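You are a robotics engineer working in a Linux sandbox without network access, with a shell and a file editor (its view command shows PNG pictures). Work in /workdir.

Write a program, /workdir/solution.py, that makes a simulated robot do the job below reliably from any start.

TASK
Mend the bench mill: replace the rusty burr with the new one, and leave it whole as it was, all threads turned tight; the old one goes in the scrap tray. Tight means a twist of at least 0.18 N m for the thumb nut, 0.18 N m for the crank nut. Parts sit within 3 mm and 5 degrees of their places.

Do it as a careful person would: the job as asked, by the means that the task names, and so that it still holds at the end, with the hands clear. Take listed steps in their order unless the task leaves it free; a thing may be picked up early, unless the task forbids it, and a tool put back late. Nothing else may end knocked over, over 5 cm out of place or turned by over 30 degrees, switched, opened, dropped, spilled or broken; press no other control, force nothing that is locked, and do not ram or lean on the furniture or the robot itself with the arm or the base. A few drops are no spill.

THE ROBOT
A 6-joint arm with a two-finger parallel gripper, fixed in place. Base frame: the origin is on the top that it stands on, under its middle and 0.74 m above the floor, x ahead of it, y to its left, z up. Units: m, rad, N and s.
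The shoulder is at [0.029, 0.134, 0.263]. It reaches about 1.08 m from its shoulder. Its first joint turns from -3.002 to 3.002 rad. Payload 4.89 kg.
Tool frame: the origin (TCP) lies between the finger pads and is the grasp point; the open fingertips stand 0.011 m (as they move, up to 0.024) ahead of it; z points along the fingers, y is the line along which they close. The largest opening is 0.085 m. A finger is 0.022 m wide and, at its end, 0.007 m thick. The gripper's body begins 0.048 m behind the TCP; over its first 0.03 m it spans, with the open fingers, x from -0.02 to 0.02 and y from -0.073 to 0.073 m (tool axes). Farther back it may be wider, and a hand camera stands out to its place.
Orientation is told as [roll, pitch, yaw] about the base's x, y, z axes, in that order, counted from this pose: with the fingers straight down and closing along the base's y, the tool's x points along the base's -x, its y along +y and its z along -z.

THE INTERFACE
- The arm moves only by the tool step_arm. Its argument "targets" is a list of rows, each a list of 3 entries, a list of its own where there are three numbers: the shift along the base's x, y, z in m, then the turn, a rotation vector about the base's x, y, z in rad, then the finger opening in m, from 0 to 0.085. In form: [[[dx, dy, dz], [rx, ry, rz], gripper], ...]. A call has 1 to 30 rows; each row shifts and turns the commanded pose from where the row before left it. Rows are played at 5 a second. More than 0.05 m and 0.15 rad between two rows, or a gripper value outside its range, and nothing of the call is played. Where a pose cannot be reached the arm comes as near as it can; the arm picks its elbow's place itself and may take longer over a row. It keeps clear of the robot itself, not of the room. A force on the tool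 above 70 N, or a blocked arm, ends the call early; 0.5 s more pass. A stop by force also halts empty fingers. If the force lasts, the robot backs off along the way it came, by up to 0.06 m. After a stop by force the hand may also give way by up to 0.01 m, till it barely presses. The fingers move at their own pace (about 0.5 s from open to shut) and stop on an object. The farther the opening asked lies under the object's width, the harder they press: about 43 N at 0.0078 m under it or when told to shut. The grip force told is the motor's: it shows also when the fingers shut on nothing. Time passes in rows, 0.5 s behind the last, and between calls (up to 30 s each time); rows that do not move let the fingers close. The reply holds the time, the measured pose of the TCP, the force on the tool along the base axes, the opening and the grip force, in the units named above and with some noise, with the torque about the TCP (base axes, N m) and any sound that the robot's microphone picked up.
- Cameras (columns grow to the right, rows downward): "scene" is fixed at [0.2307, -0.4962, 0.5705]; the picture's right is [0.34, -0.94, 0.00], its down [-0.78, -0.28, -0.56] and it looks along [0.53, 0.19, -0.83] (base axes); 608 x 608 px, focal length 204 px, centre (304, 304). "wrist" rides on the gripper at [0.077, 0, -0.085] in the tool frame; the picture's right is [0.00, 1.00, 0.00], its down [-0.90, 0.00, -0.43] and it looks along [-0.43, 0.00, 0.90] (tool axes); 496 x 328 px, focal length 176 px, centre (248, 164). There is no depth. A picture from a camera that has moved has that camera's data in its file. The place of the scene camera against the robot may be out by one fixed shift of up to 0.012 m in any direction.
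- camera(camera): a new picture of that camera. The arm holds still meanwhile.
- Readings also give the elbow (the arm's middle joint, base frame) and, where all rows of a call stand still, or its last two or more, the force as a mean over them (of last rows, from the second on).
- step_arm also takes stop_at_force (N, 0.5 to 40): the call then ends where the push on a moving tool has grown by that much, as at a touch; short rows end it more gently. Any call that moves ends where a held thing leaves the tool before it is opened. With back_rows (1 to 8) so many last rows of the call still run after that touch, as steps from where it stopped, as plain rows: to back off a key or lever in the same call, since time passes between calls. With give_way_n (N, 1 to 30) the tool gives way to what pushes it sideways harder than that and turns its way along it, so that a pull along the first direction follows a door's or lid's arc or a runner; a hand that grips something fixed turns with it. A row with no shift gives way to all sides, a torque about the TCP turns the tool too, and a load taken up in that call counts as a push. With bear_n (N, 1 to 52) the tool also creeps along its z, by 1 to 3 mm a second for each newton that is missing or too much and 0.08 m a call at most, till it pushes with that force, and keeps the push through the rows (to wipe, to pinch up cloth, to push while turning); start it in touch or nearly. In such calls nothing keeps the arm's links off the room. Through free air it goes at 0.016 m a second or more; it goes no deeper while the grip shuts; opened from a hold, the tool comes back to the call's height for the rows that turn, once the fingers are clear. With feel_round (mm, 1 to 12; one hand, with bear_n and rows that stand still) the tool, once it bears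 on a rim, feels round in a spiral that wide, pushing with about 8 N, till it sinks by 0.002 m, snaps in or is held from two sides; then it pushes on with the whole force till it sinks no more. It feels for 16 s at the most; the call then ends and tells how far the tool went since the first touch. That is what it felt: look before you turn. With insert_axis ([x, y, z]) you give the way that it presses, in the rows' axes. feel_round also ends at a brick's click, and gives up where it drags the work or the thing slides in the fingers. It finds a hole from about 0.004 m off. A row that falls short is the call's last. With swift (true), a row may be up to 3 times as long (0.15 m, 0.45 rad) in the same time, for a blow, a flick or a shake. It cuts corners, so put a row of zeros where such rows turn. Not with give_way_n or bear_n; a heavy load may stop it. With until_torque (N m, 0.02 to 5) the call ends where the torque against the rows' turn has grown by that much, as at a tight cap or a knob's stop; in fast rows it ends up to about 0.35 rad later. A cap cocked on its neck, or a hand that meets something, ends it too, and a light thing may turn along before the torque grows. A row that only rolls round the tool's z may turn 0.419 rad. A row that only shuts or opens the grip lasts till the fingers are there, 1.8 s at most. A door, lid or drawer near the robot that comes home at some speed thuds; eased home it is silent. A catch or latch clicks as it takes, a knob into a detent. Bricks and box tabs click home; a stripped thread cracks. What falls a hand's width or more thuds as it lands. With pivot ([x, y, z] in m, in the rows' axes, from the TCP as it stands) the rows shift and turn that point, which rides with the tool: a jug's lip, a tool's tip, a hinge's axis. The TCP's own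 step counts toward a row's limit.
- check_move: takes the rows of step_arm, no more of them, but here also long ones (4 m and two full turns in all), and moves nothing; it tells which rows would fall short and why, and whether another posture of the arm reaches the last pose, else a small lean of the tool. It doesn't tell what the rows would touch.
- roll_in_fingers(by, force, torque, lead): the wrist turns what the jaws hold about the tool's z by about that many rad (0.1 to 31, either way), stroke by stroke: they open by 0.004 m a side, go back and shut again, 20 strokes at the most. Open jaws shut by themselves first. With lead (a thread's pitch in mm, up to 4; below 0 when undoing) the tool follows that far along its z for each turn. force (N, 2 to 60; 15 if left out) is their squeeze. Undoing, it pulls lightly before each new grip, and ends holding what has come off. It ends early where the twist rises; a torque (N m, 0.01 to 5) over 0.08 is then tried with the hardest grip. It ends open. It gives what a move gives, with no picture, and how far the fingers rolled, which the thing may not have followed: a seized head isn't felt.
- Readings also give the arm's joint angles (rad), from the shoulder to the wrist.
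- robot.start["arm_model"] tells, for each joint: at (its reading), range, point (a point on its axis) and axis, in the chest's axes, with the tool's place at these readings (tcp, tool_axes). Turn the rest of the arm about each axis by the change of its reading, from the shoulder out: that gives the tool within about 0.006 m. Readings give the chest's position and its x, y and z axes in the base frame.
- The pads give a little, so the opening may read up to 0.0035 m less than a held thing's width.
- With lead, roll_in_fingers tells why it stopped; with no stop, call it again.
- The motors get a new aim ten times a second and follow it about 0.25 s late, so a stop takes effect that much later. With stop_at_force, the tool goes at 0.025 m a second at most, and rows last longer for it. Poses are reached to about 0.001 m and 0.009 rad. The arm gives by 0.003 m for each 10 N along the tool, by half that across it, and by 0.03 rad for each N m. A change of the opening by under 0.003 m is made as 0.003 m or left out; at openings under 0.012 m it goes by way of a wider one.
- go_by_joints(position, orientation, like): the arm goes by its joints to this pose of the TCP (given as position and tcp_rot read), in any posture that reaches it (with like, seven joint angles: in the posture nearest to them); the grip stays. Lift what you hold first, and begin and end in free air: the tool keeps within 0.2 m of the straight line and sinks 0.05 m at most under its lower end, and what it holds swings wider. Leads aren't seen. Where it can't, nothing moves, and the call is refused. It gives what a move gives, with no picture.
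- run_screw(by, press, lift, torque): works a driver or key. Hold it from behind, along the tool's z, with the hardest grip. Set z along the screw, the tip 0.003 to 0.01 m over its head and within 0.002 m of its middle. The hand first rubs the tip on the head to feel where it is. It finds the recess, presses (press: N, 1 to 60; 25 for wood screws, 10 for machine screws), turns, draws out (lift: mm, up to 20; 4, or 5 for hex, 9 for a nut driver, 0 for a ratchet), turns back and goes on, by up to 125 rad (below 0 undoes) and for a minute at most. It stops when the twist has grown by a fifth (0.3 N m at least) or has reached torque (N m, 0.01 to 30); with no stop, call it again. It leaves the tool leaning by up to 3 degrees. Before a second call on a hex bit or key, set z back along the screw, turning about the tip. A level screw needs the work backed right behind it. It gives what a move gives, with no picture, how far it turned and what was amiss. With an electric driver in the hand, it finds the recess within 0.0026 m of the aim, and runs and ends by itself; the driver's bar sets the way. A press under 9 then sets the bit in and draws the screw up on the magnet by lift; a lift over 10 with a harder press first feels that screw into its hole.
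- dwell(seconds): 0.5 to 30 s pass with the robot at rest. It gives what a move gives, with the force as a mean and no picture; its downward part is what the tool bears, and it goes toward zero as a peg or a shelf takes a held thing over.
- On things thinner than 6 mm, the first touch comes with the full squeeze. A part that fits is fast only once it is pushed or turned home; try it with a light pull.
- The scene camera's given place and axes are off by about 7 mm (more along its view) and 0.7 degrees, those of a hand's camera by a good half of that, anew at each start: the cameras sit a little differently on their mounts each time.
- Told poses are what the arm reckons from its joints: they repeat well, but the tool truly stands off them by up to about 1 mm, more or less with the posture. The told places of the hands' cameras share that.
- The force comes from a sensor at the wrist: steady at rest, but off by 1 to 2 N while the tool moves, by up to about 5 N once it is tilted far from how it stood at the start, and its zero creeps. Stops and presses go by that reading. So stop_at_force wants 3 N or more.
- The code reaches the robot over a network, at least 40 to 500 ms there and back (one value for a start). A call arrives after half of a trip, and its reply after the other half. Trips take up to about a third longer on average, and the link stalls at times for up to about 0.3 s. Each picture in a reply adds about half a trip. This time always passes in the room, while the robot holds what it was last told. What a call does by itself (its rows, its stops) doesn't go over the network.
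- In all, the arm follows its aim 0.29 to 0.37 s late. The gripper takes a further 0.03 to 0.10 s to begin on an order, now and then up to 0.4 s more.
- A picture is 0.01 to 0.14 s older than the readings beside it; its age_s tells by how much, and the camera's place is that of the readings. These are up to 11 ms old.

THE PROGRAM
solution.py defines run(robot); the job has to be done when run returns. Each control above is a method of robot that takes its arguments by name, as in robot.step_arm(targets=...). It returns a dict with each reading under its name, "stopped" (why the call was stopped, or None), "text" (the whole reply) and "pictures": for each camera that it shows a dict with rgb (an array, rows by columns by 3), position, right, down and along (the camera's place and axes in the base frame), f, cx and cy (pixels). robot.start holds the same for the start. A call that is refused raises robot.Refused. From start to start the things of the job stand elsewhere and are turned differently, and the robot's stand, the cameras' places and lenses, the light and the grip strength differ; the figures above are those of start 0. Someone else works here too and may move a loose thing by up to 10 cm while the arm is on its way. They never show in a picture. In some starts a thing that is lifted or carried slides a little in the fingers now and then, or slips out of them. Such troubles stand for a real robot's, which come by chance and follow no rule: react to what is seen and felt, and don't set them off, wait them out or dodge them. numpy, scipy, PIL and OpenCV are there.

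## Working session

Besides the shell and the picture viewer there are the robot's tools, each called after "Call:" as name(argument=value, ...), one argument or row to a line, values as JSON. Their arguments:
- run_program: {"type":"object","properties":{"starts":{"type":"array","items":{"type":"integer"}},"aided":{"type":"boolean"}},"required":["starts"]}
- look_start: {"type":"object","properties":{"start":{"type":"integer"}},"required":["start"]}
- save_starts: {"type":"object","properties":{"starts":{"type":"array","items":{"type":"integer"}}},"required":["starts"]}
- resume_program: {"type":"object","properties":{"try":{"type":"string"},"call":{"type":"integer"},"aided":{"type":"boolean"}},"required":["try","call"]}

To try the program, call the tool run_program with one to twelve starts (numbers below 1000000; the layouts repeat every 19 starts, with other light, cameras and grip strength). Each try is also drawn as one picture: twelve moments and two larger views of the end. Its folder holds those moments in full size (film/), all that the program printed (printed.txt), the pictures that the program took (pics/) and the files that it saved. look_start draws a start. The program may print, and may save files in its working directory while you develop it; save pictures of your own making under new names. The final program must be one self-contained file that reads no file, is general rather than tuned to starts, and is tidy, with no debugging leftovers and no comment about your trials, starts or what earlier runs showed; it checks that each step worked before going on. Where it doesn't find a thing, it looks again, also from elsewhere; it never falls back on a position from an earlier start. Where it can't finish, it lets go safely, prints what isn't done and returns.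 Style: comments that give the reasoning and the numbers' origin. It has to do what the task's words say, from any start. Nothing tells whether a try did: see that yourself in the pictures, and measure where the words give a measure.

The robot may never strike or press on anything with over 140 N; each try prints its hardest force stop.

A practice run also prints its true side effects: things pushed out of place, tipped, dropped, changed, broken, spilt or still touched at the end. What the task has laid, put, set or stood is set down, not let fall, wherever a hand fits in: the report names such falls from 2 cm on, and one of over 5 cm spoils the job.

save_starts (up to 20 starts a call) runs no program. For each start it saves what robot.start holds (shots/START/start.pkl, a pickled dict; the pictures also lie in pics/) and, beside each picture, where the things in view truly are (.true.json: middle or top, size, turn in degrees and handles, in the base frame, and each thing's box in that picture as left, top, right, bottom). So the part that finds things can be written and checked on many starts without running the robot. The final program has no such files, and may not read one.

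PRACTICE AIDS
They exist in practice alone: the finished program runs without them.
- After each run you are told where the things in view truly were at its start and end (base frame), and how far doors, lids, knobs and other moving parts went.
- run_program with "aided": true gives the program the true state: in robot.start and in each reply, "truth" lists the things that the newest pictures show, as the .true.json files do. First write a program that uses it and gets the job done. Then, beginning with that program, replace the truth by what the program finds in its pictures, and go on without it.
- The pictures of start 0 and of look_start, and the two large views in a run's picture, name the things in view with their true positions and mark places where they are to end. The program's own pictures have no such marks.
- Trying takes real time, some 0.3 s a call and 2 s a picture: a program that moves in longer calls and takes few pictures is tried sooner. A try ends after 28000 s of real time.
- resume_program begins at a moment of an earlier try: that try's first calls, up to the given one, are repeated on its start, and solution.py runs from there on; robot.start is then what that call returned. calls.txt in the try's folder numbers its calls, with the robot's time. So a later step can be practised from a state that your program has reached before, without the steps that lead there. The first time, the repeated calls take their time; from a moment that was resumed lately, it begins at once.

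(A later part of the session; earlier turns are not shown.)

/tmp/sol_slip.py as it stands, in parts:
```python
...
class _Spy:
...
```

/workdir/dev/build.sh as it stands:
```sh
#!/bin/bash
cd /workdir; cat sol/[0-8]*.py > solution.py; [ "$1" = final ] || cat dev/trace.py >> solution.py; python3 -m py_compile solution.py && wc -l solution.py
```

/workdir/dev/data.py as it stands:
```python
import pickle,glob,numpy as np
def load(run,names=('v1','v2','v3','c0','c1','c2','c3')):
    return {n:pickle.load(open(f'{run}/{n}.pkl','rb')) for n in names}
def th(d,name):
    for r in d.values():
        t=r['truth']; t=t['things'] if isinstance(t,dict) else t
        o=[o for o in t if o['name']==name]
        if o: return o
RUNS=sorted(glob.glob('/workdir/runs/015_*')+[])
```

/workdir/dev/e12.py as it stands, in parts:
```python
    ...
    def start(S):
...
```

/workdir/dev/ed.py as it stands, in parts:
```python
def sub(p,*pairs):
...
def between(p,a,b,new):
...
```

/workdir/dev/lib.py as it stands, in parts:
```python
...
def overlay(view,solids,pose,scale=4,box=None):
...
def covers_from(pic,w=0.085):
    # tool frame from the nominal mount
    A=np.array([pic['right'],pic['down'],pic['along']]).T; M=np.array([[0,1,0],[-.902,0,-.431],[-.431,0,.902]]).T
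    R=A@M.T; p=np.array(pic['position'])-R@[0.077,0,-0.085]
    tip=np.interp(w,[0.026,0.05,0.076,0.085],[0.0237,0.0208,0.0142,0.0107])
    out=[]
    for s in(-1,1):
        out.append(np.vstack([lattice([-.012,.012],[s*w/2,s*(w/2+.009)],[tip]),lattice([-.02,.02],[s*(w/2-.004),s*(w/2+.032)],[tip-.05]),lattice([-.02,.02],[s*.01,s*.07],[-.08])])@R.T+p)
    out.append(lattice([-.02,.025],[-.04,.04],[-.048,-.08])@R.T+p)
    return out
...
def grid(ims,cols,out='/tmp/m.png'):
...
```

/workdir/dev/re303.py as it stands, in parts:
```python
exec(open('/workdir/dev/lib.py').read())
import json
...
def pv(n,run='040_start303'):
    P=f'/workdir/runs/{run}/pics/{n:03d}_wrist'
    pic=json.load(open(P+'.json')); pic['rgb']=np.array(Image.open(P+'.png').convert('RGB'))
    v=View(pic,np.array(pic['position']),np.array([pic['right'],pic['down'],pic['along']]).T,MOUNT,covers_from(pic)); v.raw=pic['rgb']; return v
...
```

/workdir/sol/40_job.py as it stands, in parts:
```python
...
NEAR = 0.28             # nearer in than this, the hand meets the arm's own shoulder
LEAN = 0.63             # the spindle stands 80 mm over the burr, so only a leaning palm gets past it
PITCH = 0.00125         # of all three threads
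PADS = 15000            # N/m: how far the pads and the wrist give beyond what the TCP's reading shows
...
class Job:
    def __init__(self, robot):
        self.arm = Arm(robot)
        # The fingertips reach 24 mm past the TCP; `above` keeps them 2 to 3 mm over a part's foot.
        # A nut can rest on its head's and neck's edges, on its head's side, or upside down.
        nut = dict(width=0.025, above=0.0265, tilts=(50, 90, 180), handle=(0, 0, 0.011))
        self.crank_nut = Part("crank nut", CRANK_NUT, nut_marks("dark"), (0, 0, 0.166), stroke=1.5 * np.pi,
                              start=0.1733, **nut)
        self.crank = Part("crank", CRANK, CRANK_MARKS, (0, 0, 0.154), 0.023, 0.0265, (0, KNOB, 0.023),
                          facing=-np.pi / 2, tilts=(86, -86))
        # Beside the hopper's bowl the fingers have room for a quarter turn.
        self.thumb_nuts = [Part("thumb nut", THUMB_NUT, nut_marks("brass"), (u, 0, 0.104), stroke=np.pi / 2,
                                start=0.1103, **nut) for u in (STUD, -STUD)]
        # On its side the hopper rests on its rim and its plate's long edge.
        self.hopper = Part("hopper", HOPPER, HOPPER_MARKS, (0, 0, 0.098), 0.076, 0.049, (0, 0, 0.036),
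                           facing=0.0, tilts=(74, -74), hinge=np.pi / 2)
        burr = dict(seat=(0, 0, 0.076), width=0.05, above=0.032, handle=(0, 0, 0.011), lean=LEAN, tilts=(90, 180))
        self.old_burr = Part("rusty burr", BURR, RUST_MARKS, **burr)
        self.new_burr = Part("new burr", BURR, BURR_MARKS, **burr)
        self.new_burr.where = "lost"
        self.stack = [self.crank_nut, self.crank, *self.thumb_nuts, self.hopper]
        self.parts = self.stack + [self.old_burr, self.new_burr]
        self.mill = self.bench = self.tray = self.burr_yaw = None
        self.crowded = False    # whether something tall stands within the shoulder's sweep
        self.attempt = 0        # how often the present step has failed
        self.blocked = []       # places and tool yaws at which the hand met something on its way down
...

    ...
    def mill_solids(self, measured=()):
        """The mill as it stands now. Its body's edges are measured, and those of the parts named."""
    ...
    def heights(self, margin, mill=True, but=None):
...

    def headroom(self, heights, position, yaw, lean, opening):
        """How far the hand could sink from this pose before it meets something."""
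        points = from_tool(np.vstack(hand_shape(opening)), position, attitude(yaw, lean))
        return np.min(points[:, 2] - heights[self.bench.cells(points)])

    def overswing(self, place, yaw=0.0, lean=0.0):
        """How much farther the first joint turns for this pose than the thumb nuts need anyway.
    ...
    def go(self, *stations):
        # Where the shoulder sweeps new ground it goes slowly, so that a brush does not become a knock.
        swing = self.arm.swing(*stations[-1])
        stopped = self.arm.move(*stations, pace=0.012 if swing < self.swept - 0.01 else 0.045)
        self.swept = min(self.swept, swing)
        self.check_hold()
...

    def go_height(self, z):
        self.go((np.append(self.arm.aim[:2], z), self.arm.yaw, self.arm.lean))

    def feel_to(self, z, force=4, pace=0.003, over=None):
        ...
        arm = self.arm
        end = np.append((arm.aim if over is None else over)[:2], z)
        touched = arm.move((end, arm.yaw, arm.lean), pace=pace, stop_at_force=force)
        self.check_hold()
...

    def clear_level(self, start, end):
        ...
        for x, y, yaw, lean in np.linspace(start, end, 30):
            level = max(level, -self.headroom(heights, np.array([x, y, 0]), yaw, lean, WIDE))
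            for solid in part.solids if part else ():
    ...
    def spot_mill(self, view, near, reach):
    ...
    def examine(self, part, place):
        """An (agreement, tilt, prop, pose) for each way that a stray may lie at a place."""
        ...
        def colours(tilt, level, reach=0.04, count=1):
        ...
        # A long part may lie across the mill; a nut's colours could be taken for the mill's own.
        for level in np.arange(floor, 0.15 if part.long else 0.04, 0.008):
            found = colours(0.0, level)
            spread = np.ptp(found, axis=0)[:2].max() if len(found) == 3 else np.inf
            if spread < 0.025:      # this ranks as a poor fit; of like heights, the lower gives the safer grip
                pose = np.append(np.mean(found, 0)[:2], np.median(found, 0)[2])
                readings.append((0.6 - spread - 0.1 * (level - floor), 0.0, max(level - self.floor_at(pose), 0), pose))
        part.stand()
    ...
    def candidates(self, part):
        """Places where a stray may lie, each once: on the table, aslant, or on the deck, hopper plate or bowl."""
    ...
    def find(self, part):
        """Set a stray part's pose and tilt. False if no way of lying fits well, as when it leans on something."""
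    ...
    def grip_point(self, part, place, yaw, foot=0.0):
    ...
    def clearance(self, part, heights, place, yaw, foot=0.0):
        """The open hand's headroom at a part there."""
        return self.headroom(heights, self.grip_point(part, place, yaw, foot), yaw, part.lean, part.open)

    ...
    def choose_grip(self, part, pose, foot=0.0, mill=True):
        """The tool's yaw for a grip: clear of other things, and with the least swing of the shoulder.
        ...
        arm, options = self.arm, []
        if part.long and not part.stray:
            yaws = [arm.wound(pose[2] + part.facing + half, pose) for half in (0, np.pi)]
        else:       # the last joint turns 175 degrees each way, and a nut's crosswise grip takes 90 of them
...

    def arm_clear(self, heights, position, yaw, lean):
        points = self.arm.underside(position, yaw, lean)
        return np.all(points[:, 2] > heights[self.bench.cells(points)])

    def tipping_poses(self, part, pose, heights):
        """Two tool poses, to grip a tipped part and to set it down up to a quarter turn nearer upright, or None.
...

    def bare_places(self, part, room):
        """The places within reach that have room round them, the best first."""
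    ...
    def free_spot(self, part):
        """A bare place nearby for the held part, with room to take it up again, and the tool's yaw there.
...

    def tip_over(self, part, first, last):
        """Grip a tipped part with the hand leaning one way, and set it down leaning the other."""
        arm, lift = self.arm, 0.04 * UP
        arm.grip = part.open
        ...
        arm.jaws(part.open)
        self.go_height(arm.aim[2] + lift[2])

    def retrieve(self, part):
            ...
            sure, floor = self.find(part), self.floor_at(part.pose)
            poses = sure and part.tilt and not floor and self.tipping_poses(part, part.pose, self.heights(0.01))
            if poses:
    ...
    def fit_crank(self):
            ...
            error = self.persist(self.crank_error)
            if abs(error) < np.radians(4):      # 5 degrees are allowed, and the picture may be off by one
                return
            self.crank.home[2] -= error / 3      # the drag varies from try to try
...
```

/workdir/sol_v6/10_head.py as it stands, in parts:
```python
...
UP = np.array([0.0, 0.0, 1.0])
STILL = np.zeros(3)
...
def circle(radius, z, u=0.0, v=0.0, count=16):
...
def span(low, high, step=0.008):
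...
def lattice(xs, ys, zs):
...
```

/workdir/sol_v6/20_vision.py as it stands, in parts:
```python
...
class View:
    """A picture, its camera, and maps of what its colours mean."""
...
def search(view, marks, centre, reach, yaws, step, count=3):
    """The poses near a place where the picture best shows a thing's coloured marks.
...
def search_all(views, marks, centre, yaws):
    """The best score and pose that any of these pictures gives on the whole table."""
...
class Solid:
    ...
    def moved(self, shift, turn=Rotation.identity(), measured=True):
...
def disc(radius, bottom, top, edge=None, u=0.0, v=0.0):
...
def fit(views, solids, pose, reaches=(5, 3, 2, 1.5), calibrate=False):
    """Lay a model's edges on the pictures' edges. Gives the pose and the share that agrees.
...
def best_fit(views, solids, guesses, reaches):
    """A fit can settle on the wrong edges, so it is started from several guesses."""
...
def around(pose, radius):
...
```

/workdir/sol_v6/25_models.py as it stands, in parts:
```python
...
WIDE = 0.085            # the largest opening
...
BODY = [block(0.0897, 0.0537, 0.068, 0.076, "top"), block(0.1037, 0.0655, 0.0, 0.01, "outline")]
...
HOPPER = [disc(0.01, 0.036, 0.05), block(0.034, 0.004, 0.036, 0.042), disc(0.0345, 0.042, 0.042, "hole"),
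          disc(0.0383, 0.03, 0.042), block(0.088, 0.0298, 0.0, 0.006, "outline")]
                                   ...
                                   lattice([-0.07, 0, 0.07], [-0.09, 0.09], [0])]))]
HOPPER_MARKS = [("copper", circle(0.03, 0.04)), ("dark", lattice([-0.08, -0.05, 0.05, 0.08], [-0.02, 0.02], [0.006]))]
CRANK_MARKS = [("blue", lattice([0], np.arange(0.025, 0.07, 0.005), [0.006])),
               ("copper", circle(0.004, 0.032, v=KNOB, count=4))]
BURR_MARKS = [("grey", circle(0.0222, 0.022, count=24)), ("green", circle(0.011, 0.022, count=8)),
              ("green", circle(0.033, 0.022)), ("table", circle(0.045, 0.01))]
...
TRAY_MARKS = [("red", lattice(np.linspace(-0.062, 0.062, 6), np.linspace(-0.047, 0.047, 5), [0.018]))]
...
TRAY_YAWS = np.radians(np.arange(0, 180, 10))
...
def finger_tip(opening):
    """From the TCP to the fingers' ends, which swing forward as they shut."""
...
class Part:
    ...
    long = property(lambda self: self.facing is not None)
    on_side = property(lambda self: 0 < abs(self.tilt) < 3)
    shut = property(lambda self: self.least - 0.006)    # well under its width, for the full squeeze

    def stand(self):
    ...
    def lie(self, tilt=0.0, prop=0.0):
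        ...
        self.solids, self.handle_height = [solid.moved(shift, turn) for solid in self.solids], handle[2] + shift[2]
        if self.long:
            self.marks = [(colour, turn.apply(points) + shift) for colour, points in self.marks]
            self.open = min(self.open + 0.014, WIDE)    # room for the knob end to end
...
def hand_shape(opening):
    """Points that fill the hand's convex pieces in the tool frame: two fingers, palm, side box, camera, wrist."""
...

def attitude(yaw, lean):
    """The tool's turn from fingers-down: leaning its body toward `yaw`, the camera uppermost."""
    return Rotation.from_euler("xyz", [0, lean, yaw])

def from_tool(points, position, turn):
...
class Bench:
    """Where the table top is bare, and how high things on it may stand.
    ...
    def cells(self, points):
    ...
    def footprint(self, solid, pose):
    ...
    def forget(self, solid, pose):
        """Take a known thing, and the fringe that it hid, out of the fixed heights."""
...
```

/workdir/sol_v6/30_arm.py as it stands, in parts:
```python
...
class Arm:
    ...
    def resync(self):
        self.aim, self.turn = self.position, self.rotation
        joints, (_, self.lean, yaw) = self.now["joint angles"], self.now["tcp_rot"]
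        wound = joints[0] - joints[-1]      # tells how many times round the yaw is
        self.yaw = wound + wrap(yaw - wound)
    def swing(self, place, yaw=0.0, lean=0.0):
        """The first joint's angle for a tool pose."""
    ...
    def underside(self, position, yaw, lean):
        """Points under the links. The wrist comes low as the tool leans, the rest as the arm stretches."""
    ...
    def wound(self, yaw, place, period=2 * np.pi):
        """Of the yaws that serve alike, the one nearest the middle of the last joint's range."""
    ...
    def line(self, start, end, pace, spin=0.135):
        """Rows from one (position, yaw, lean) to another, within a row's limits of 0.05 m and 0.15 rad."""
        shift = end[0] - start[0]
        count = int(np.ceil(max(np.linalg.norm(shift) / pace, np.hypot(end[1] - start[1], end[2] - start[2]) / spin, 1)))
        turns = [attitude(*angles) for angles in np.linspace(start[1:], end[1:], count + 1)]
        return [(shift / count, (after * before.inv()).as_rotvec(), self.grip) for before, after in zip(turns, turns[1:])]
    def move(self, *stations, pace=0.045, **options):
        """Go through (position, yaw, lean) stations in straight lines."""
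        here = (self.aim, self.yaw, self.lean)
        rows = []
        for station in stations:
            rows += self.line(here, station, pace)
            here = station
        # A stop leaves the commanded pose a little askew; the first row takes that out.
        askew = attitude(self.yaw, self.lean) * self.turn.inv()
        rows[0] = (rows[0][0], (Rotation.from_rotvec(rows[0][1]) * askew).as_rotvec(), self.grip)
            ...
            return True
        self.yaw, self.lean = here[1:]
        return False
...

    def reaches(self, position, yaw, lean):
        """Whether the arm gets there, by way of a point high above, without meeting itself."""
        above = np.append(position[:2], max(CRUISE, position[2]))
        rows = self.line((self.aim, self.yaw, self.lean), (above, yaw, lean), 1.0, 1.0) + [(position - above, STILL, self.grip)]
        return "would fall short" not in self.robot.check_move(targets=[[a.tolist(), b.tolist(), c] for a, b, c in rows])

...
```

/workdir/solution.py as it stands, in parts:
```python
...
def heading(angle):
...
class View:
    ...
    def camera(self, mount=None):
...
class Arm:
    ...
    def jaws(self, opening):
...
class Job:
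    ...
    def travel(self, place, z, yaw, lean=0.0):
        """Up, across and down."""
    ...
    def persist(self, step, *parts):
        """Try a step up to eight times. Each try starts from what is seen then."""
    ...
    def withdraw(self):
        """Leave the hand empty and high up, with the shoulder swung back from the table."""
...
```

```bash
cd /workdir; cat > dev/re416.py <<'E'
exec(open('/workdir/dev/lib.py').read())
import json
from PIL import Image
MOUNT=np.zeros(6)
def pv(n,run='045_start416'):
    P=f'/workdir/runs/{run}/pics/{n:03d}_wrist'
    pic=json.load(open(P+'.json')); pic['rgb']=np.array(Image.open(P+'.png').convert('RGB'))
    v=View(pic,np.array(pic['position']),np.array([pic['right'],pic['down'],pic['along']]).T,MOUNT,covers_from(pic)); v.raw=pic['rgb']; return v
class A(_Arm):
    def __init__(s,r): s.pivot=np.array([0.06,0.0]); s.shoulder=np.array([0,.134,.263]); s.aim=np.array([.5,-.3,.3]); s.yaw=s.lean=0; s.now={'position':[.6,.26,.35]}
    def reaches(s,*a,**k): return True
Arm=A
j=Job(None)
far=[pv(n) for n in (2,5)]; close=[pv(n) for n in (9,12,14,16,19,21)]
p0=j.spot_mill(close[0],np.array([.45,-.35]),0.3)
j.mill,q=fit(close,j.mill_solids([j.hopper]),p0,np.geomspace(20,1.2,13),True)
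b=j.bench=Bench(far,close,j.mill[:2]); b.forget(BODY[1],j.mill)
b.bare &= ~b.footprint(disc(NEAR, 0.0, 0.0), (*j.arm.pivot, 0.0))
j.tray=search_all(far+close,TRAY_MARKS,j.mill,TRAY_YAWS)[1]
j.crowded=b.fixed[b.cells(lattice([0.24,0.29],span(-0.2,0.1),[0])[:,:2]+j.arm.pivot)].max()>0.1
E
cat > /tmp/a.py <<'E'
exec(open('/workdir/dev/re416.py').read())
print(j.mill,q,j.tray,j.crowded,MOUNT*1e3)
V=[pv(n) for n in (506,508,510)]
marks=[("dark", lattice([-0.08, -0.05, 0.05, 0.08], [-0.02, 0.02], [0.05]))]
for v in V+[pv(486)]: print([(round(float(s),2),(p*[1e3,1e3,57.3]).round()) for s,p in search(v,marks,j.mill,0.2,np.radians(np.arange(0,180,5)),0.002)])
g=search(V[0],marks,j.mill,0.2,np.radians(np.arange(0,180,5)),0.002)[0][1]
res=[]
for a in (0,-8,8,-16,16):
  for c in (0,-8,8,-16,16):
    if a*a+c*c>330: continue
    T=Rotation.from_rotvec(np.radians([a,c,0]))*Rotation.from_rotvec([np.pi,0,0])
    z=-min(T.apply(s.corners)[:,2].min() for s in HOPPER)
    S=[s.moved(z*UP,T) for s in HOPPER]
    p,q=best_fit(V,S,around(g,0.004),(7,5,3,2,1.5)); res.append((q,a,c,p,S))
res.sort(key=lambda r:-r[0])
for r in res[:6]: print(round(r[0],2),r[1:3],r[3]*[1e3,1e3,57.3])
q,a,c,p,S=res[0]
grid([overlay(v,S,p,4,(600,500)) for v in V],3)
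E
python3 /tmp/a.py; grep -h "hopper" runs/043_start8/trace.txt | head -3 | cut -c1-200; awk '/== take_off hopper/{f=1} f&&/step_arm|grasp|lift_off|set_down/{print; n++} n>8{exit}' runs/043_start8/trace.txt | cut -c1-170
```

```text
[ 0.41 -0.4   5.71] 0.9130723291307233 [ 0.65 -0.38  0.  ] True [-4.21 -3.68 -1.24 -1.09  1.52  1.75]
[(1.0, array([ 512., -287.,  130.])), (0.83, array([ 496., -265.,  130.])), (0.83, array([ 538., -309.,  135.]))]
[(0.99, array([ 510., -285.,  135.])), (0.9, array([ 500., -263.,  135.])), (0.84, array([ 526., -307.,  130.]))]
[(1.0, array([ 512., -287.,  130.])), (0.89, array([ 494., -265.,  130.])), (0.87, array([ 532., -311.,  130.]))]
[(1.0, array([ 512., -287.,  130.])), (0.83, array([ 498., -265.,  125.])), (0.83, array([ 534., -311.,  135.]))]
0.93 (0, 0) [ 512.75 -287.92  132.06]
0.87 (-8, 0) [ 512.13 -288.18  131.92]
0.78 (8, 0) [ 513.2  -287.41  132.1 ]
0.6 (8, -8) [ 513.8  -288.42  133.42]
0.59 (0, -8) [ 514.27 -289.48  132.85]
0.58 (8, 8) [ 512.09 -286.49  130.3 ]
#2 PIC survey<persist ('bench mill', [0.426, -0.368, 0.089], 45.0, 0) ('grinding cone', [0.426, -0.367, 0.086], 45.0, 0) ('burr', [0.228, -0.217, 0.011], 166.0, 0) ('copper hopper', [0.426, -0.367, 0.
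#142 PIC hover<take_off ('bench mill', [0.426, -0.367, 0.089], 46.0, 0) ('grinding cone', [0.426, -0.367, 0.086], 46.0, 0) ('copper hopper', [0.426, -0.367, 0.123], 46.0, 0) ('thumb nut', [0.376, -0.4
== take_off hopper
#216 640.4 grasp<take_off [ 426.4 -366.1  147. ] [-0.002, -0.003, -2.347] F [-1.0, 0.6, 0.6] Mz 0.04 w 0.076 j1 -1.045    
#217 643.4 feel_to<lift_off [ 426.7 -366.2  176.9] [-0.002, -0.003, -2.347] F [-0.4, 0.3, -4.1] Mz 0.01 w 0.076 j1 -1.044 stop_at_force   
#221 656.5 feel_to<set_down [ 705.9 -507.1   49.3] [0.0, 0.0, -2.396] F [-0.8, 0.2, -3.5] Mz 0.04 w 0.076 j1 -0.829 stop_at_force   
#222 658.0 feel_to<set_down [ 706.  -507.3   48.8] [0.002, -0.001, -2.398] F [-0.5, 0.3, -2.0] Mz 0.01 w 0.076 j1 -0.829 stop_at_force stopped in row 3: the force on the 
#223 659.4 set_down<park [ 706.  -507.3   48.8] [0.002, -0.001, -2.396] F [-0.5, 0.3, 0.4] Mz 0.03 w 0.0851 j1 -0.829    
#234 687.1 grasp<take_off [ 426.3 -369.9  108.8] [-0.005, 0.628, -1.576] F [-0.3, -1.0, 0.3] Mz -0.03 w 0.0484 j1 -1.164    
#235 690.1 feel_to<lift_off [ 426.1 -369.2  138. ] [-0.005, 0.628, -1.576] F [-0.4, -0.5, -1.6] Mz -0.04 w 0.0484 j1 -1.164 stop_at_force   
#239 703.1 feel_to<set_down [ 650.5 -331.1   36.6] [-0.007, 0.633, -1.583] F [-0.5, -0.8, -0.1] Mz -0.03 w 0.0484 j1 -0.855 stop_at_force   
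#240 704.5 feel_to<set_down [ 650.5 -331.1   36.6] [-0.007, 0.632, -1.581] F [-0.1, -0.3, 0.6] Mz 0.0 w 0.0484 j1 -0.855 stop_at_force stopped in row 3: the force on the 
```

View /tmp/m.png

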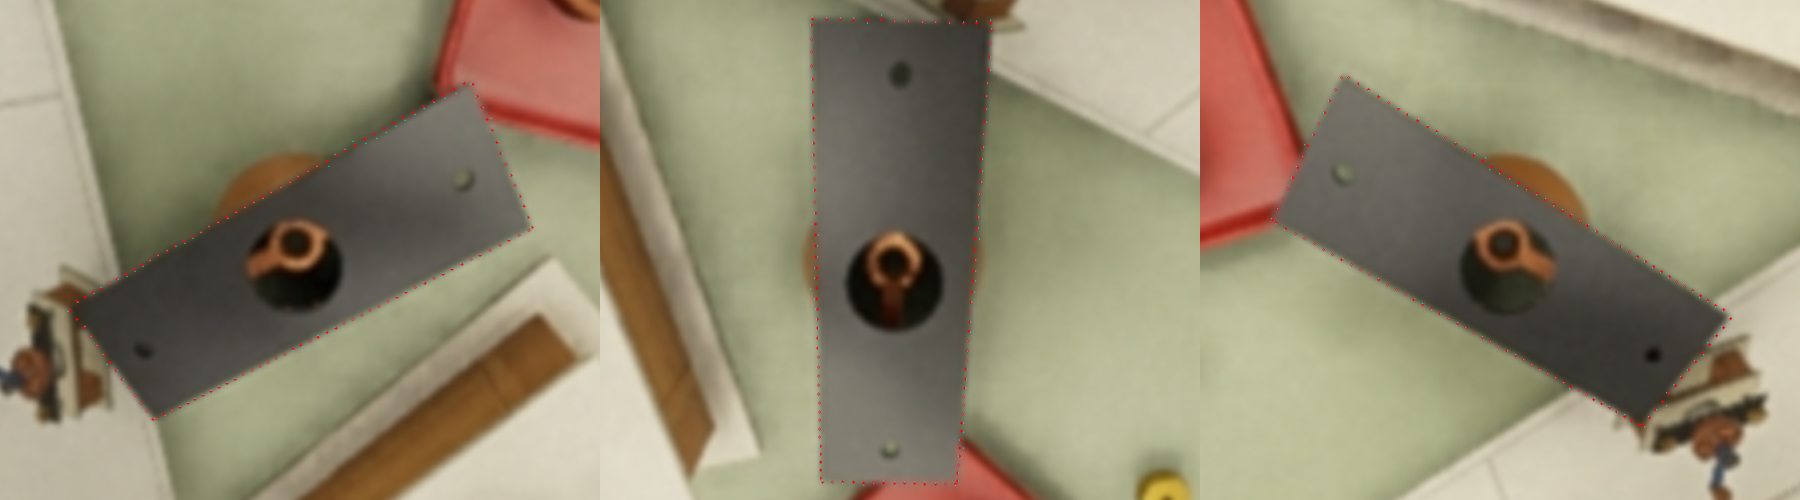

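```bash
cd /workdir; cat > /tmp/e.py <<'E'
exec(open('/workdir/dev/ed.py').read())
M,A,J='sol/25_models.py','sol/30_arm.py','sol/40_job.py'
sub(M,
('''HOPPER_MARKS = [("copper", circle(0.03, 0.04)), ("dark", lattice([-0.08, -0.05, 0.05, 0.08], [-0.02, 0.02], [0.006]))]
''','''HOPPER_MARKS = [("copper", circle(0.03, 0.04)), ("dark", lattice([-0.08, -0.05, 0.05, 0.08], [-0.02, 0.02], [0.006]))]
UNDERSIDE_MARKS = [("dark", circle(0.024, 0.0)), HOPPER_MARKS[1],
                   ("not dark", np.vstack([lattice([-0.07, 0.07], [-0.04, 0.04], [0]), lattice([-0.1, 0.1], [0], [0])]))]
'''),
('''    on_side = property(lambda self: 0 < abs(self.tilt) < 3)
''','''    on_side = property(lambda self: 0 < abs(self.tilt) < 3)
    capsized = property(lambda self: self.long and self.tilt > 3)       # the hopper, with its plate uppermost
'''),
('''        if self.long:
            self.marks = [(colour''','''        if self.capsized:       # its plate then hides the bowl from the camera and from the fingers
            self.marks, self.handle_height = UNDERSIDE_MARKS, shift[2]
        if self.long:
            self.marks = [(colour'''),
('''def attitude(yaw, lean):
    """The tool's turn from fingers-down: leaning its body toward `yaw`, the camera uppermost."""
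    return Rotation.from_euler("xyz", [0, lean, yaw])''',
'''def attitude(yaw, lean, bank=0.0):
    """The tool's turn from fingers-down: leaning its body toward `yaw`, the camera uppermost, or banking to the right."""
    return Rotation.from_euler("xyz", [bank, lean, yaw])'''))
sub(A,
('''        joints, (_, self.lean, yaw) = self.now["joint angles"], self.now["tcp_rot"]
''','''        joints, (bank, self.lean, yaw) = self.now["joint angles"], self.now["tcp_rot"]
        self.bank = bank if abs(bank) > 0.05 else 0.0       # less than that is the arm's give
'''),
('''        """Rows from one (position, yaw, lean) to another, within a row's limits of 0.05 m and 0.15 rad."""
        shift = end[0] - start[0]
        count = int(np.ceil(max(np.linalg.norm(shift) / pace, np.hypot(end[1] - start[1], end[2] - start[2]) / spin, 1)))
''','''        """Rows from one (position, yaw, lean, bank) to another, within a row's limits of 0.05 m and 0.15 rad."""
        shift, turn = end[0] - start[0], np.subtract(end[1:], start[1:])
        count = int(np.ceil(max(np.linalg.norm(shift) / pace, np.linalg.norm(turn) / spin, 1)))
'''),
('''        """Go through (position, yaw, lean) stations in straight lines."""
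        here = (self.aim, self.yaw, self.lean)
        rows = []
        for station in stations:
            rows += self.line(here, station, pace)
            here = station
''','''        """Go through (position, yaw, lean) stations in straight lines. A station may add a bank."""
        here = (self.aim, self.yaw, self.lean, self.bank)
        rows = []
        for station in stations:
            last, here = here, (*station, 0.0)[:4]
            rows += self.line(last, here, pace)
'''),
('askew = attitude(self.yaw, self.lean) * self.turn.inv()','askew = attitude(self.yaw, self.lean, self.bank) * self.turn.inv()'),
('self.yaw, self.lean = here[1:]','self.yaw, self.lean, self.bank = here[1:]'),
('''    def reaches(self, position, yaw, lean):''','''    def reaches(self, position, yaw, lean, bank=0.0):'''),
('''        rows = self.line((self.aim, self.yaw, self.lean), (above, yaw, lean), 1.0, 1.0) + [(position - above, STILL, self.grip)]
''','''        rows = self.line((self.aim, self.yaw, self.lean, self.bank), (above, yaw, lean, bank), 1.0, 1.0)
        rows.append((position - above, STILL, self.grip))
'''))
sub(J,
('''PITCH = 0.00125 ''','''BANK = 1.1              # a capsized hopper balances on its rim at 0.9; from 1.15 on the open fingers meet the table
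PITCH = 0.00125 '''),
('''        # On its side the hopper rests on its rim and its plate's long edge.
''','''        # On its side the hopper rests on its rim and its plate's long edge; capsized, on its collar.
'''),
('tilts=(74, -74), hinge','tilts=(74, -74, 180), hinge'),
('''    def headroom(self, heights, position, yaw, lean, opening):
        """How far the hand could sink from this pose before it meets something."""
        points = from_tool(np.vstack(hand_shape(opening)), position, attitude(yaw, lean))
''','''    def headroom(self, heights, opening, position, *angles):
        """How far the hand could sink from this pose before it meets something."""
        points = from_tool(np.vstack(hand_shape(opening)), position, attitude(*angles))
'''),
('self.go((np.append(self.arm.aim[:2], z), self.arm.yaw, self.arm.lean))','self.go((np.append(self.arm.aim[:2], z), self.arm.yaw, self.arm.lean, self.arm.bank))'),
('arm.move((end, arm.yaw, arm.lean), pace','arm.move((end, arm.yaw, arm.lean, arm.bank), pace'),
('swing = self.arm.swing(*stations[-1])','swing = self.arm.swing(*stations[-1][:3])'),
('self.headroom(heights, np.array([x, y, 0]), yaw, lean, WIDE)','self.headroom(heights, WIDE, np.array([x, y, 0]), yaw, lean)'),
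('self.headroom(heights, self.grip_point(part, place, yaw, foot), yaw, part.lean, part.open)','self.headroom(heights, part.open, self.grip_point(part, place, yaw, foot), yaw, part.lean)'),
('''        for level in np.arange(floor, 0.15 if part.long else 0.04, 0.008):
            found = colours(0.0, level)
''','''        leaning = [(0.0, level) for level in np.arange(floor, 0.15 if part.long else 0.04, 0.008)]
        for tilt, level in leaning + [(np.pi, floor)] * (part is self.hopper):      # capsized, it may lean on its rim
            found = colours(tilt, level)
'''),
('readings.append((0.6 - spread - 0.1 * (level - floor), 0.0, max(','readings.append((0.6 - spread - 0.1 * (level - floor), tilt, max('),
('''        if part.long and not part.stray:
            yaws''','''        if part.capsized or part.long and not part.stray:
            yaws'''),
('''    def arm_clear(self, heights, position, yaw, lean):
        points = self.arm.underside(position, yaw, lean)
''','''    def arm_clear(self, heights, position, yaw, lean, bank=0.0):
        if bank:        # the links stand as they would for a lean to that side
            yaw, lean = yaw - np.pi / 2, bank
        points = self.arm.underside(position, yaw, lean)
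'''),
('''    def tip_over(self, part, first, last):
        """Grip a tipped part with the hand leaning one way, and set it down leaning the other."""
''','''    def tip_over(self, part, first, last, away):
        """Grip a tipped part with the hand slanting one way, and set it down slanting the other."""
'''),
('''        self.go_height(arm.aim[2] + lift[2])
''','''        self.go((arm.aim + away[0] - last[0], *away[1:]))
'''),
('''            poses = sure and part.tilt and not floor and self.tipping_poses(''','''            poses = (sure or part.capsized) and part.tilt and not floor and self.tipping_poses('''),
('''            if abs(error) < np.radians(4):      # 5 degrees are allowed, and the picture may be off by one
''','''            # 5 degrees are allowed. The picture may be off by one, and the mill may have crept by another.
            if abs(error) < np.radians(3 + attempt / 4):
'''))
between(J,'    def tipping_poses(','    def bare_places(','''    def leaning_poses(self, part, pose):
        """Ways to turn a tipped part by up to a quarter turn about the line along which the jaws close.

        The hand leans by 50 degrees to one side and 40 to the other, where its camera comes near the table.
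        """
        height, turn = part.handle_height, min(abs(part.tilt), np.pi / 2)
        leans = 0.55 * turn, -0.45 * turn
        # The fingertips end just past the handle, shifted so that their lower corner clears the table.
        past = height / 4
        corner = height - past * np.cos(leans[0]) - 0.011 * np.sin(leans[0])
        offset = [min(corner - 0.0015, 0) / np.sin(leans[0]), 0, finger_tip(part.width) - past]
        yaws = [pose[2] + part.hinge + np.pi * (part.tilt < 0)] if part.on_side else np.radians(np.arange(0, 360, 15))
        yaws = [self.arm.wound(yaw, pose) for yaw in yaws]
        for yaw in sorted(yaws, key=lambda yaw: max(self.overswing(pose, yaw, lean) for lean in leans)):
            first, last = [(np.append(pose[:2], z) + attitude(yaw, lean).apply(offset), yaw, lean)
                           for z, lean in zip((height, max(height, 0.013)), leans)]
            yield first, last, (last[0] + 0.04 * UP, *last[1:])

    def banking_poses(self, hopper, pose):
        """Ways to bank a capsized hopper past its balance by its plate's long edges; it rolls the rest of the way.

        It rolls toward the hand, which therefore draws back along the fingers.
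        """
        point = np.append(pose[:2], hopper.above)
        options = [(self.arm.wound(pose[2] + half, pose), bank) for half in (0, np.pi) for bank in (BANK, -BANK)]
        for yaw, bank in sorted(options, key=lambda option: self.overswing(pose, option[0] - np.pi / 2, option[1])):
            yield (point, yaw, 0.0), (point, yaw, 0.0, bank), (point + attitude(yaw, 0.0, bank).apply(0.09 * UP), yaw, 0.0, bank)

    def tipping_poses(self, part, pose, heights):
        """Three tool poses, to grip a tipped part, to set it down nearer upright and to draw away, or None."""
        for poses in (self.banking_poses if part.capsized else self.leaning_poses)(part, pose):
            if (all(self.arm_clear(heights, *end) and self.headroom(heights, part.open, *end) > -0.004 for end in poses)
                    and all(self.arm.reaches(*end) for end in poses)):
                return poses
        return None

''')
E
python3 /tmp/e.py && grep -n "headroom(" sol/*.py | cut -c1-160 && cat > /tmp/a.py <<'E'
exec(open('/workdir/dev/re416.py').read())
import time
for p in j.parts: p.where='table'; p.pose=np.array([0.75,-0.3,0])
j.new_burr.where='mill'; j.old_burr.where='tray'; j.crank.pose=np.array([.6,-.5,0]); j.crank_nut.pose=np.array([.56,-.48,0])
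h=j.hopper; h.where='lost'; h.pose=np.array([.5,-.33,np.radians(140)])
j.lookouts=lambda place: iter([(pv(486),.16),(pv(513),.16)])
for c in j.candidates(h): print('cand',c*[1e3,1e3,57.3])
j.circle_over=lambda place,z:[pv(n) for n in (506,508,510)]
for r in j.examine(h,np.array([.512,-.287,2.3])): print(r)
print(j.find(h),h.tilt,h.pose,h.above,h.handle_height,h.open,h.least,h.most)
print('tip',j.tipping_poses(h,h.pose,j.heights(0.01)))
y=j.choose_grip(h,h.pose); print('grip',y,h.lean)
h.where='hand'; h.turn=y-h.pose[2]; j.arm.yaw=y
t=time.time(); pl,yw=j.free_spot(h); print(pl,yw,time.time()-t, j.tipping_poses(h,np.append(pl,yw-h.turn),j.heights(0.01)))
E
python3 /tmp/a.py
```

```text
sol/40_job.py:86:    def headroom(self, heights, opening, position, *angles):
sol/40_job.py:146:            level = max(level, -self.headroom(heights, WIDE, np.array([x, y, 0]), yaw, lean))
sol/40_job.py:393:        return self.headroom(heights, part.open, self.grip_point(part, place, yaw, foot), yaw, part.lean)
sol/40_job.py:471:            if (all(self.arm_clear(heights, *end) and self.headroom(heights, part.open, *end) > -0.004 for end in poses)
cand [ 512.   -284.    135.01]
cand [ 480.   -248.    130.01]
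cand [ 209.65 -201.35  175.01]
cand [ 517.65 -305.35  130.01]
cand [ 535.65 -327.35  135.01]
cand [ 500.   -268.    125.01]
(0.1716171617161716, np.float64(1.2915436464758039), 0.0, array([ 0.5 , -0.3 ,  1.95]))
(0.18181818181818182, np.float64(-1.2915436464758039), 0.0, array([ 0.53, -0.28,  2.58]))
(0.9339080459770115, np.float64(3.141592653589793), 0.0, array([ 0.51, -0.29,  2.3 ]))
(np.float64(0.598), 3.141592653589793, np.float64(0.0), array([ 0.51, -0.29,  2.27]))
True 3.141592653589793 [ 0.51 -0.29  2.3 ] 0.05220000000000001 0.05 0.085 0.038 0.082
tip None
grip -0.8369724392277937 0.315
[ 0.83 -0.22] -0.4481562640838679 0.1463172435760498 ((array([ 0.83, -0.22,  0.05]), np.float64(-3.5897489176736608), 0.0), (array([ 0.83, -0.22,  0.05]), np.float64(-3.5897489176736608), 0.0, -1.1), (array([ 0.79, -0.29,  0.09]), np.float64(-3.5897489176736608), 0.0, -1.1))
```

```bash
cd /workdir; cat > /tmp/a.py <<'E'
exec(open('/workdir/dev/re416.py').read())
import zlib,base64
blob=base64.b64encode(zlib.compress(pickle.dumps(dict(bench=j.bench.__dict__,mill=j.mill,tray=j.tray,crowded=bool(j.crowded),mount=MOUNT)),9)).decode()
open('/workdir/dev/h416.py','w').write('''
import zlib,base64
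_S=_pk.loads(zlib.decompress(base64.b64decode("%s")))
def run(robot):
    r=robot.camera(camera='wrist'); st=dict(robot.start); st['pictures']=r['pictures']; print(list(st))
    st.setdefault('arm_model',{'point':[[0.06,0,0]]}); st.setdefault('chest position',[0,0,.263])
    spy=_Spy(robot); spy.start=st
    s=Job(spy); s.arm.mount[:]=_S['mount']; s.mill,s.tray,s.crowded=_S['mill'],_S['tray'],_S['crowded']
    s.bench=Bench.__new__(Bench); s.bench.__dict__.update(_S['bench']); s.swept=-1.2
    h=s.hopper; h.where='lost'; h.slipped=True; h.pose=np.append(s.arm.position[:2],s.mill[2]); h.home=np.zeros(3)
    s.new_burr.where='mill'; s.old_burr.where='tray'
    for p in s.stack[:4]: p.where='lost'
    s.arm.jaws(WIDE); s.travel(np.array([.62,-.33]),.45,-1.0)
    t=robot.camera(camera='wrist')['truth']; t=t['things'] if isinstance(t,dict) else t
    print([(o['name'],o['centre'],o['yaw'],o['tilt']) for o in t])
    nuts=list(s.thumb_nuts)
    for o in t:
        p={'crank nut':s.crank_nut,'mill crank':s.crank}.get(o['name']) or (nuts.pop() if o['name']=='thumb nut' else None)
        if p: p.where,p.pose='table',np.array([*o['centre'][:2],np.radians(o['yaw']-90)])
        if p is s.crank: p.pose[:2]-=0.043*heading(p.pose[2]+np.pi/2)
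    s.persist(s.take_off,h); print('recovered',h.where,h.pose)
    s.persist(s.put_on,h); s.withdraw()
'''%blob)
print(len(blob))
E
python3 /tmp/a.py; dev/build.sh; cat dev/h416.py >> solution.py; python3 -m py_compile solution.py; python3 -c "
import pickle;d=pickle.load(open('/workdir/runs/043_start8/p0002.pkl','rb'));t=d['truth'];t=t['things'] if isinstance(t,dict) else t;print([o['name'] for o in t])"
```

```text
40424
1627 solution.py
['bench mill', 'grinding cone', 'burr', 'copper hopper', 'mill crank', 'thumb nut', 'thumb nut', 'crank nut', 'rusty burr', 'burr scrap', 'leaflet']
```

Call:
resume_program(
  try="045_start416",
  call=431,
  aided=true,
)

```text
start 416: the program crashed; ended at 1206 s after 50 calls; force stops 0; side effects: burr hopper is still touched; picture: runs/046_start416/film.png
truly, at the start (base frame, m): bench mill middle [0.41, -0.4, 0.089], turned -33.0 degrees; burr middle [0.205, -0.38, 0.011], turned 43.0 degrees; copper hopper middle [0.41, -0.4, 0.123], turned -33.0 degrees; mill crank middle [0.433, -0.365, 0.173], turned 57.0 degrees; thumb nut middle [0.35, -0.361, 0.112], turned -33.0 degrees; thumb nut middle [0.471, -0.439, 0.112], turned -33.0 degrees; crank nut middle [0.41, -0.4, 0.174], turned -33.0 degrees; rusty burr middle [0.41, -0.4, 0.087], turned -33.0 degrees; burr scrap top [0.652, -0.38, 0.004], turned 0.0 degrees; leaflet middle [0.52, -0.094, 0.133], turned 20.0 degrees
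truly, at the end (base frame, m): bench mill middle [0.41, -0.4, 0.089], turned -33.0 degrees; grinding cone middle [0.41, -0.4, 0.086], turned -33.0 degrees; burr middle [0.41, -0.4, 0.087], turned -39.0 degrees; copper hopper middle [0.514, -0.287, 0.045], turned -48.0 degrees; mill crank middle [0.672, -0.514, 0.019], turned 10.0 degrees; thumb nut middle [0.77, -0.307, 0.008], turned 40.0 degrees; thumb nut middle [0.695, -0.279, 0.008], turned 51.0 degrees; crank nut middle [0.57, -0.501, 0.008], turned -175.0 degrees; rusty burr middle [0.65, -0.376, 0.015], turned -7.0 degrees; burr scrap top [0.652, -0.38, 0.004], turned 0.0 degrees; scrap tray middle [0.652, -0.38, 0.013], turned 0.0 degrees; leaflet middle [0.52, -0.094, 0.133], turned 20.0 degrees; white grounds cup middle [0.537, -0.595, 0.019], turned -14.0 degrees
['stopped', 'text', 'time_s', 'position', 'tcp_rot', 'contact_force', 'mean force', 'moment', 'width', 'grasp_force', 'joint angles', 'elbow', "joints allow a turn about the tool's z of", 'chest position', 'chest axes', 'truth', 'pictures', 'arm_model']
[]
Traceback (most recent call last):
  File "solution.py", line 1648, in run
    s.persist(s.take_off,h); print('recovered',h.where,h.pose)
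    ~~~~~~~~~^^^^^^^^^^^^^^
  File "solution.py", line 1620, in _p
    return _persist(s,step,*parts)
  File "solution.py", line 1520, in persist
    return step(*parts)
  File "solution.py", line 1433, in take_off
    self.retrieve(part)
    ~~~~~~~~~~~~~^^^^^^
  File "solution.py", line 1248, in retrieve
    self.park(part)
    ~~~~~~~~~^^^^^^
  File "solution.py", line 1220, in park
    self.set_down(part, *self.free_spot(part))
                         ~~~~~~~~~~~~~~^^^^^^
  File "solution.py", line 1143, in free_spot
    for place in self.bare_places(part, room - 1.5 * margin):
                 ~~~~~~~~~~~~~~~~^^^^^^^^^^^^^^^^^^^^^^^^^^^
  File "solution.py", line 1129, in bare_places
    cost += 5 * (np.linalg.norm(places - other.pose[:2], axis=1) < 0.14)
                                         ~~~~~~~~~~^^^^
TypeError: 'NoneType' object is not subscriptable
```

```bash
cd /workdir; python3 - <<'E'
s=open('dev/h416.py').read()
i=s.index("    t=robot.camera(camera='wrist')['truth']"); k=s.index("    s.persist(s.take_off,h)")
s=s[:i]+'''    for p,q in zip(s.stack[:4],([.57,-.501,0],[.672-.043*.985,-.514-.043*.174,np.radians(-80)],[.77,-.307,0],[.695,-.279,0])): p.where,p.pose='table',np.array(q)
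'''+s[k:]
open('dev/h416.py','w').write(s)
E
dev/build.sh; cat dev/h416.py >> solution.py; python3 -m py_compile solution.py
```

```text
1627 solution.py
```

Call:
resume_program(
  try="045_start416",
  call=431,
  aided=true,
)

```text
start 416: the program ran to its end; ended at 1589 s after 204 calls; force stops 0; side effects: none; picture: runs/047_start416/film.png
truly, at the start (base frame, m): bench mill middle [0.41, -0.4, 0.089], turned -33.0 degrees; burr middle [0.205, -0.38, 0.011], turned 43.0 degrees; copper hopper middle [0.41, -0.4, 0.123], turned -33.0 degrees; mill crank middle [0.433, -0.365, 0.173], turned 57.0 degrees; thumb nut middle [0.35, -0.361, 0.112], turned -33.0 degrees; thumb nut middle [0.471, -0.439, 0.112], turned -33.0 degrees; crank nut middle [0.41, -0.4, 0.174], turned -33.0 degrees; rusty burr middle [0.41, -0.4, 0.087], turned -33.0 degrees; burr scrap top [0.652, -0.38, 0.004], turned 0.0 degrees; leaflet middle [0.52, -0.094, 0.133], turned 20.0 degrees
truly, at the end (base frame, m): bench mill middle [0.41, -0.4, 0.089], turned -33.0 degrees; burr middle [0.41, -0.4, 0.087], turned -39.0 degrees; copper hopper middle [0.41, -0.4, 0.123], turned -33.0 degrees; mill crank middle [0.672, -0.514, 0.019], turned 10.0 degrees; thumb nut middle [0.77, -0.307, 0.008], turned 40.0 degrees; thumb nut middle [0.695, -0.279, 0.008], turned 51.0 degrees; crank nut middle [0.57, -0.501, 0.008], turned -175.0 degrees; rusty burr middle [0.65, -0.376, 0.015], turned -7.0 degrees; burr scrap top [0.652, -0.38, 0.004], turned 0.0 degrees; leaflet middle [0.52, -0.094, 0.133], turned 20.0 degrees
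['stopped', 'text', 'time_s', 'position', 'tcp_rot', 'contact_force', 'mean force', 'moment', 'width', 'grasp_force', 'joint angles', 'elbow', "joints allow a turn about the tool's z of", 'chest position', 'chest axes', 'truth', 'pictures', 'arm_model']
recovered table [ 0.8097 -0.2014  6.3722]
```

```bash
cd /workdir; grep -v "^   fit\|^   search" runs/047_start416/trace.txt | sed -E "s/\('(bench mill|grinding cone|burr|mill crank|thumb nut|crank nut|rusty burr|burr scrap|leaflet|scrap tray|white grounds cup)'[^)]*\)//g" | cut -c1-175 | grep -v "go<travel\|PIC circle_over<examine *$" | head -120
```

```text
#1 1086.9  [ 429.3 -391.   273.6] [-0.002, -0.003, -0.572] F [0.2, 0.7, -0.6] Mz -0.03 w 0.0851 j1 -1.066    
== take_off hopper
#4 1094.8 feel_to<travel [ 494.3 -329.1  300.5] [0.004, 0.002, -2.382] F [-0.6, -0.2, -0.2] Mz -0.02 w 0.0851 j1 -0.897 stop_at_force   
#5 PIC look_at<lookouts
#8 1103.0 feel_to<travel [ 511.1 -282.7  231.3] [0.004, -0.002, -2.908] F [-0.1, 0.0, 0.6] Mz 0.01 w 0.0851 j1 -0.813 stop_at_force   
#17 1125.7 feel_to<travel [ 515.6 -288.6  141.5] [0.002, 0.313, -0.834] F [1.0, 0.4, 2.0] Mz 0.02 w 0.0851 j1 -0.819 stop_at_force   
#18 1129.0 feel_to<travel [ 515.7 -288.5  102.2] [0.002, 0.312, -0.836] F [0.7, 0.2, 1.8] Mz 0.02 w 0.0851 j1 -0.819 stop_at_force   
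#19 1133.1 feel_to<lower_fingers [ 515.1 -288.7   52.7] [0.002, 0.312, -0.836] F [-0.3, 0.0, 1.3] Mz -0.03 w 0.0851 j1 -0.82 stop_at_force   
#20 1134.2 grasp<take [ 515.3 -288.8   52.9] [0.002, 0.311, -0.834] F [0.5, -0.6, 2.7] Mz -0.01 w 0.0602 j1 -0.82    
#21 1136.3 feel_to<retrieve [ 514.8 -288.4   72.2] [0.002, 0.311, -0.834] F [0.5, 0.7, -2.8] Mz 0.0 w 0.0602 j1 -0.82 stop_at_force   
#28 1156.6 feel_to<set_down [ 351.1 -543.2   52.6] [0.006, 0.312, -0.777] F [-0.2, 0.9, -0.3] Mz 0.01 w 0.0602 j1 -1.244 stop_at_force   
#29 1157.9 feel_to<set_down [ 351.1 -543.2   52.6] [0.006, 0.312, -0.777] F [0.6, 0.1, -0.3] Mz 0.01 w 0.0602 j1 -1.244 stop_at_force stopped in row 3: the force on the tool c
#30 1159.0 set_down<park [ 351.  -543.2   52.6] [0.006, 0.312, -0.777] F [0.4, 0.6, 2.2] Mz 0.02 w 0.0851 j1 -1.244    
#31 1160.1 go<go_height [ 351.  -542.9  102.9] [-0.005, 0.312, -0.78] F [1.2, 1.1, 1.7] Mz 0.05 w 0.0851 j1 -1.241    
#33 PIC look_at<lookouts    ('copper hopper', [0.349, -0.541, 0.025], -45.0, 180)        
#45 1189.9 feel_to<tip_over [ 349.7 -540.5   52.7] [-0.002, 0.002, -0.784] F [0.0, -0.3, 0.2] Mz 0.0 w 0.0851 j1 -1.299 stop_at_force   
#46 1191.0 grasp<tip_over [ 349.5 -540.6   52.9] [-0.004, 0.002, -0.784] F [-1.2, 0.6, 0.9] Mz 0.0 w 0.0602 j1 -1.299    
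#47 1193.7 go<tip_over [ 349.2 -540.7   92.4] [1.093, -0.002, -0.778] F [4.8, 0.8, 0.3] Mz 0.39 w 0.0602 j1 -1.564    
#48 1197.4 feel_to<tip_over [ 349.7 -540.3   54.1] [1.093, -0.002, -0.778] F [4.6, 0.9, 1.4] Mz 0.36 w 0.0602 j1 -1.564 stop_at_force stopped in row 15: the force on the tool 
#49 1198.5 tip_over<retrieve [ 349.7 -540.3   53.7] [1.093, -0.002, -0.778] F [3.9, 0.2, 3.6] Mz 0.35 w 0.0851 j1 -1.564    
#50 1200.8 go<tip_over [ 292.6 -597.3   95.4] [1.101, -0.002, -0.779] F [4.8, 1.0, 4.8] Mz 0.36 w 0.0851 j1 -1.642    
#52 PIC look_at<lookouts ('copper hopper', [0.314, -0.581, 0.025], -39.0, 0)
#78 PIC look_at<lookouts
#104 PIC look_at<lookouts
#107 1344.7 feel_to<travel [ 209.8 -201.6  232.1] [0.002, 0.0, 2.693] F [0.7, -0.3, 0.8] Mz 0.0 w 0.0851 j1 -1.494 stop_at_force   
#131 PIC look_at<lookouts
#148 PIC look_at<lookouts
#174 1509.9 feel_to<lower_fingers [ 315.6 -582.6   38.6] [0.007, 0.314, -0.67] F [0.5, 0.1, 2.0] Mz 0.02 w 0.0851 j1 -1.3 stop_at_force   
#175 1511.6 grasp<take [ 315.6 -582.1   38.8] [0.007, 0.316, -0.668] F [0.9, -0.3, 1.8] Mz 0.02 w 0.0762 j1 -1.3    
#176 1513.7 feel_to<retrieve [ 315.7 -581.8   58.3] [0.007, 0.314, -0.669] F [0.6, -0.3, -3.0] Mz -0.02 w 0.0762 j1 -1.3 stop_at_force   
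#179 1525.3 feel_to<travel [ 812.1 -200.9  142.6] [0.007, 0.316, 0.092] F [-1.3, -0.6, -3.5] Mz -0.04 w 0.0762 j1 -0.391 stop_at_force   
#180 1530.0 feel_to<travel [ 812.2 -200.4   83.1] [0.007, 0.316, 0.092] F [-1.0, 0.1, -3.5] Mz -0.02 w 0.0762 j1 -0.389 stop_at_force   
#181 1536.7 feel_to<set_down [ 812.7 -200.2   38.6] [0.007, 0.316, 0.092] F [-1.4, -0.2, -3.7] Mz -0.02 w 0.0762 j1 -0.389 stop_at_force   
#182 1537.9 feel_to<set_down [ 812.6 -200.3   38.5] [0.007, 0.316, 0.092] F [-1.1, -0.4, -2.5] Mz -0.03 w 0.0762 j1 -0.389 stop_at_force stopped in row 3: the force on the too
#183 1539.0 set_down<park [ 812.6 -200.4   38.6] [0.007, 0.316, 0.092] F [-1.4, -0.4, 0.0] Mz -0.02 w 0.0851 j1 -0.389    
#184 1540.1 go<go_height [ 812.  -200.3   88.5] [-0.002, 0.311, 0.091] F [-0.5, 0.0, -1.0] Mz -0.04 w 0.0851 j1 -0.389    
== put_on hopper
#186 PIC hover<put_on ('copper hopper', [0.81, -0.201, 0.025], 5.0, 0)
#189 1554.9 feel_to<travel [ 809.5 -201.5  161.9] [0.002, -0.002, 0.087] F [-0.4, 0.1, 0.5] Mz -0.01 w 0.0851 j1 -0.436 stop_at_force   
#190 1559.2 feel_to<travel [ 809.  -201.9  109.6] [0.002, -0.002, 0.087] F [-0.2, 0.6, 0.2] Mz 0.0 w 0.0851 j1 -0.438 stop_at_force   
#191 PIC pick<put_on
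#193 1562.4 feel_to<travel [ 810.  -202.8   99.3] [0.002, -0.002, 0.087] F [-0.5, 0.1, 0.9] Mz -0.01 w 0.0851 j1 -0.438 stop_at_force   
#194 1566.5 feel_to<lower_fingers [ 809.8 -202.2   49.1] [0.002, -0.002, 0.087] F [-0.2, 0.4, 1.0] Mz -0.01 w 0.0851 j1 -0.438 stop_at_force   
#195 1567.6 grasp<take [ 809.7 -202.1   49.3] [0.0, -0.002, 0.087] F [0.1, -0.3, 0.2] Mz -0.04 w 0.0762 j1 -0.436    
#197 PIC see_between_fingers<put_on ('copper hopper', [0.409, -0.401, 0.219], -33.0, 0)
#199 1581.0 feel_to<insert [ 410.3 -400.3  154.1] [0.0, 0.002, -0.578] F [-0.3, -0.2, -3.9] Mz -0.01 w 0.0762 j1 -1.107 stop_at_force   
#200 1582.4 feel_to<insert [ 410.2 -400.2  147.9] [0.0, 0.002, -0.578] F [0.1, -1.0, -2.3] Mz 0.01 w 0.0762 j1 -1.107 stop_at_force stopped in row 4: the force on the tool cha
#201 1583.5 release<put_on [ 410.2 -400.2  147.9] [0.0, 0.002, -0.578] F [-0.1, -0.5, 0.2] Mz 0.0 w 0.0851 j1 -1.107    
#202 1584.8 go<go_height [ 410.2 -400.2  249.8] [0.0, 0.002, -0.578] F [-0.3, 0.0, -0.4] Mz -0.01 w 0.0851 j1 -1.107    
```

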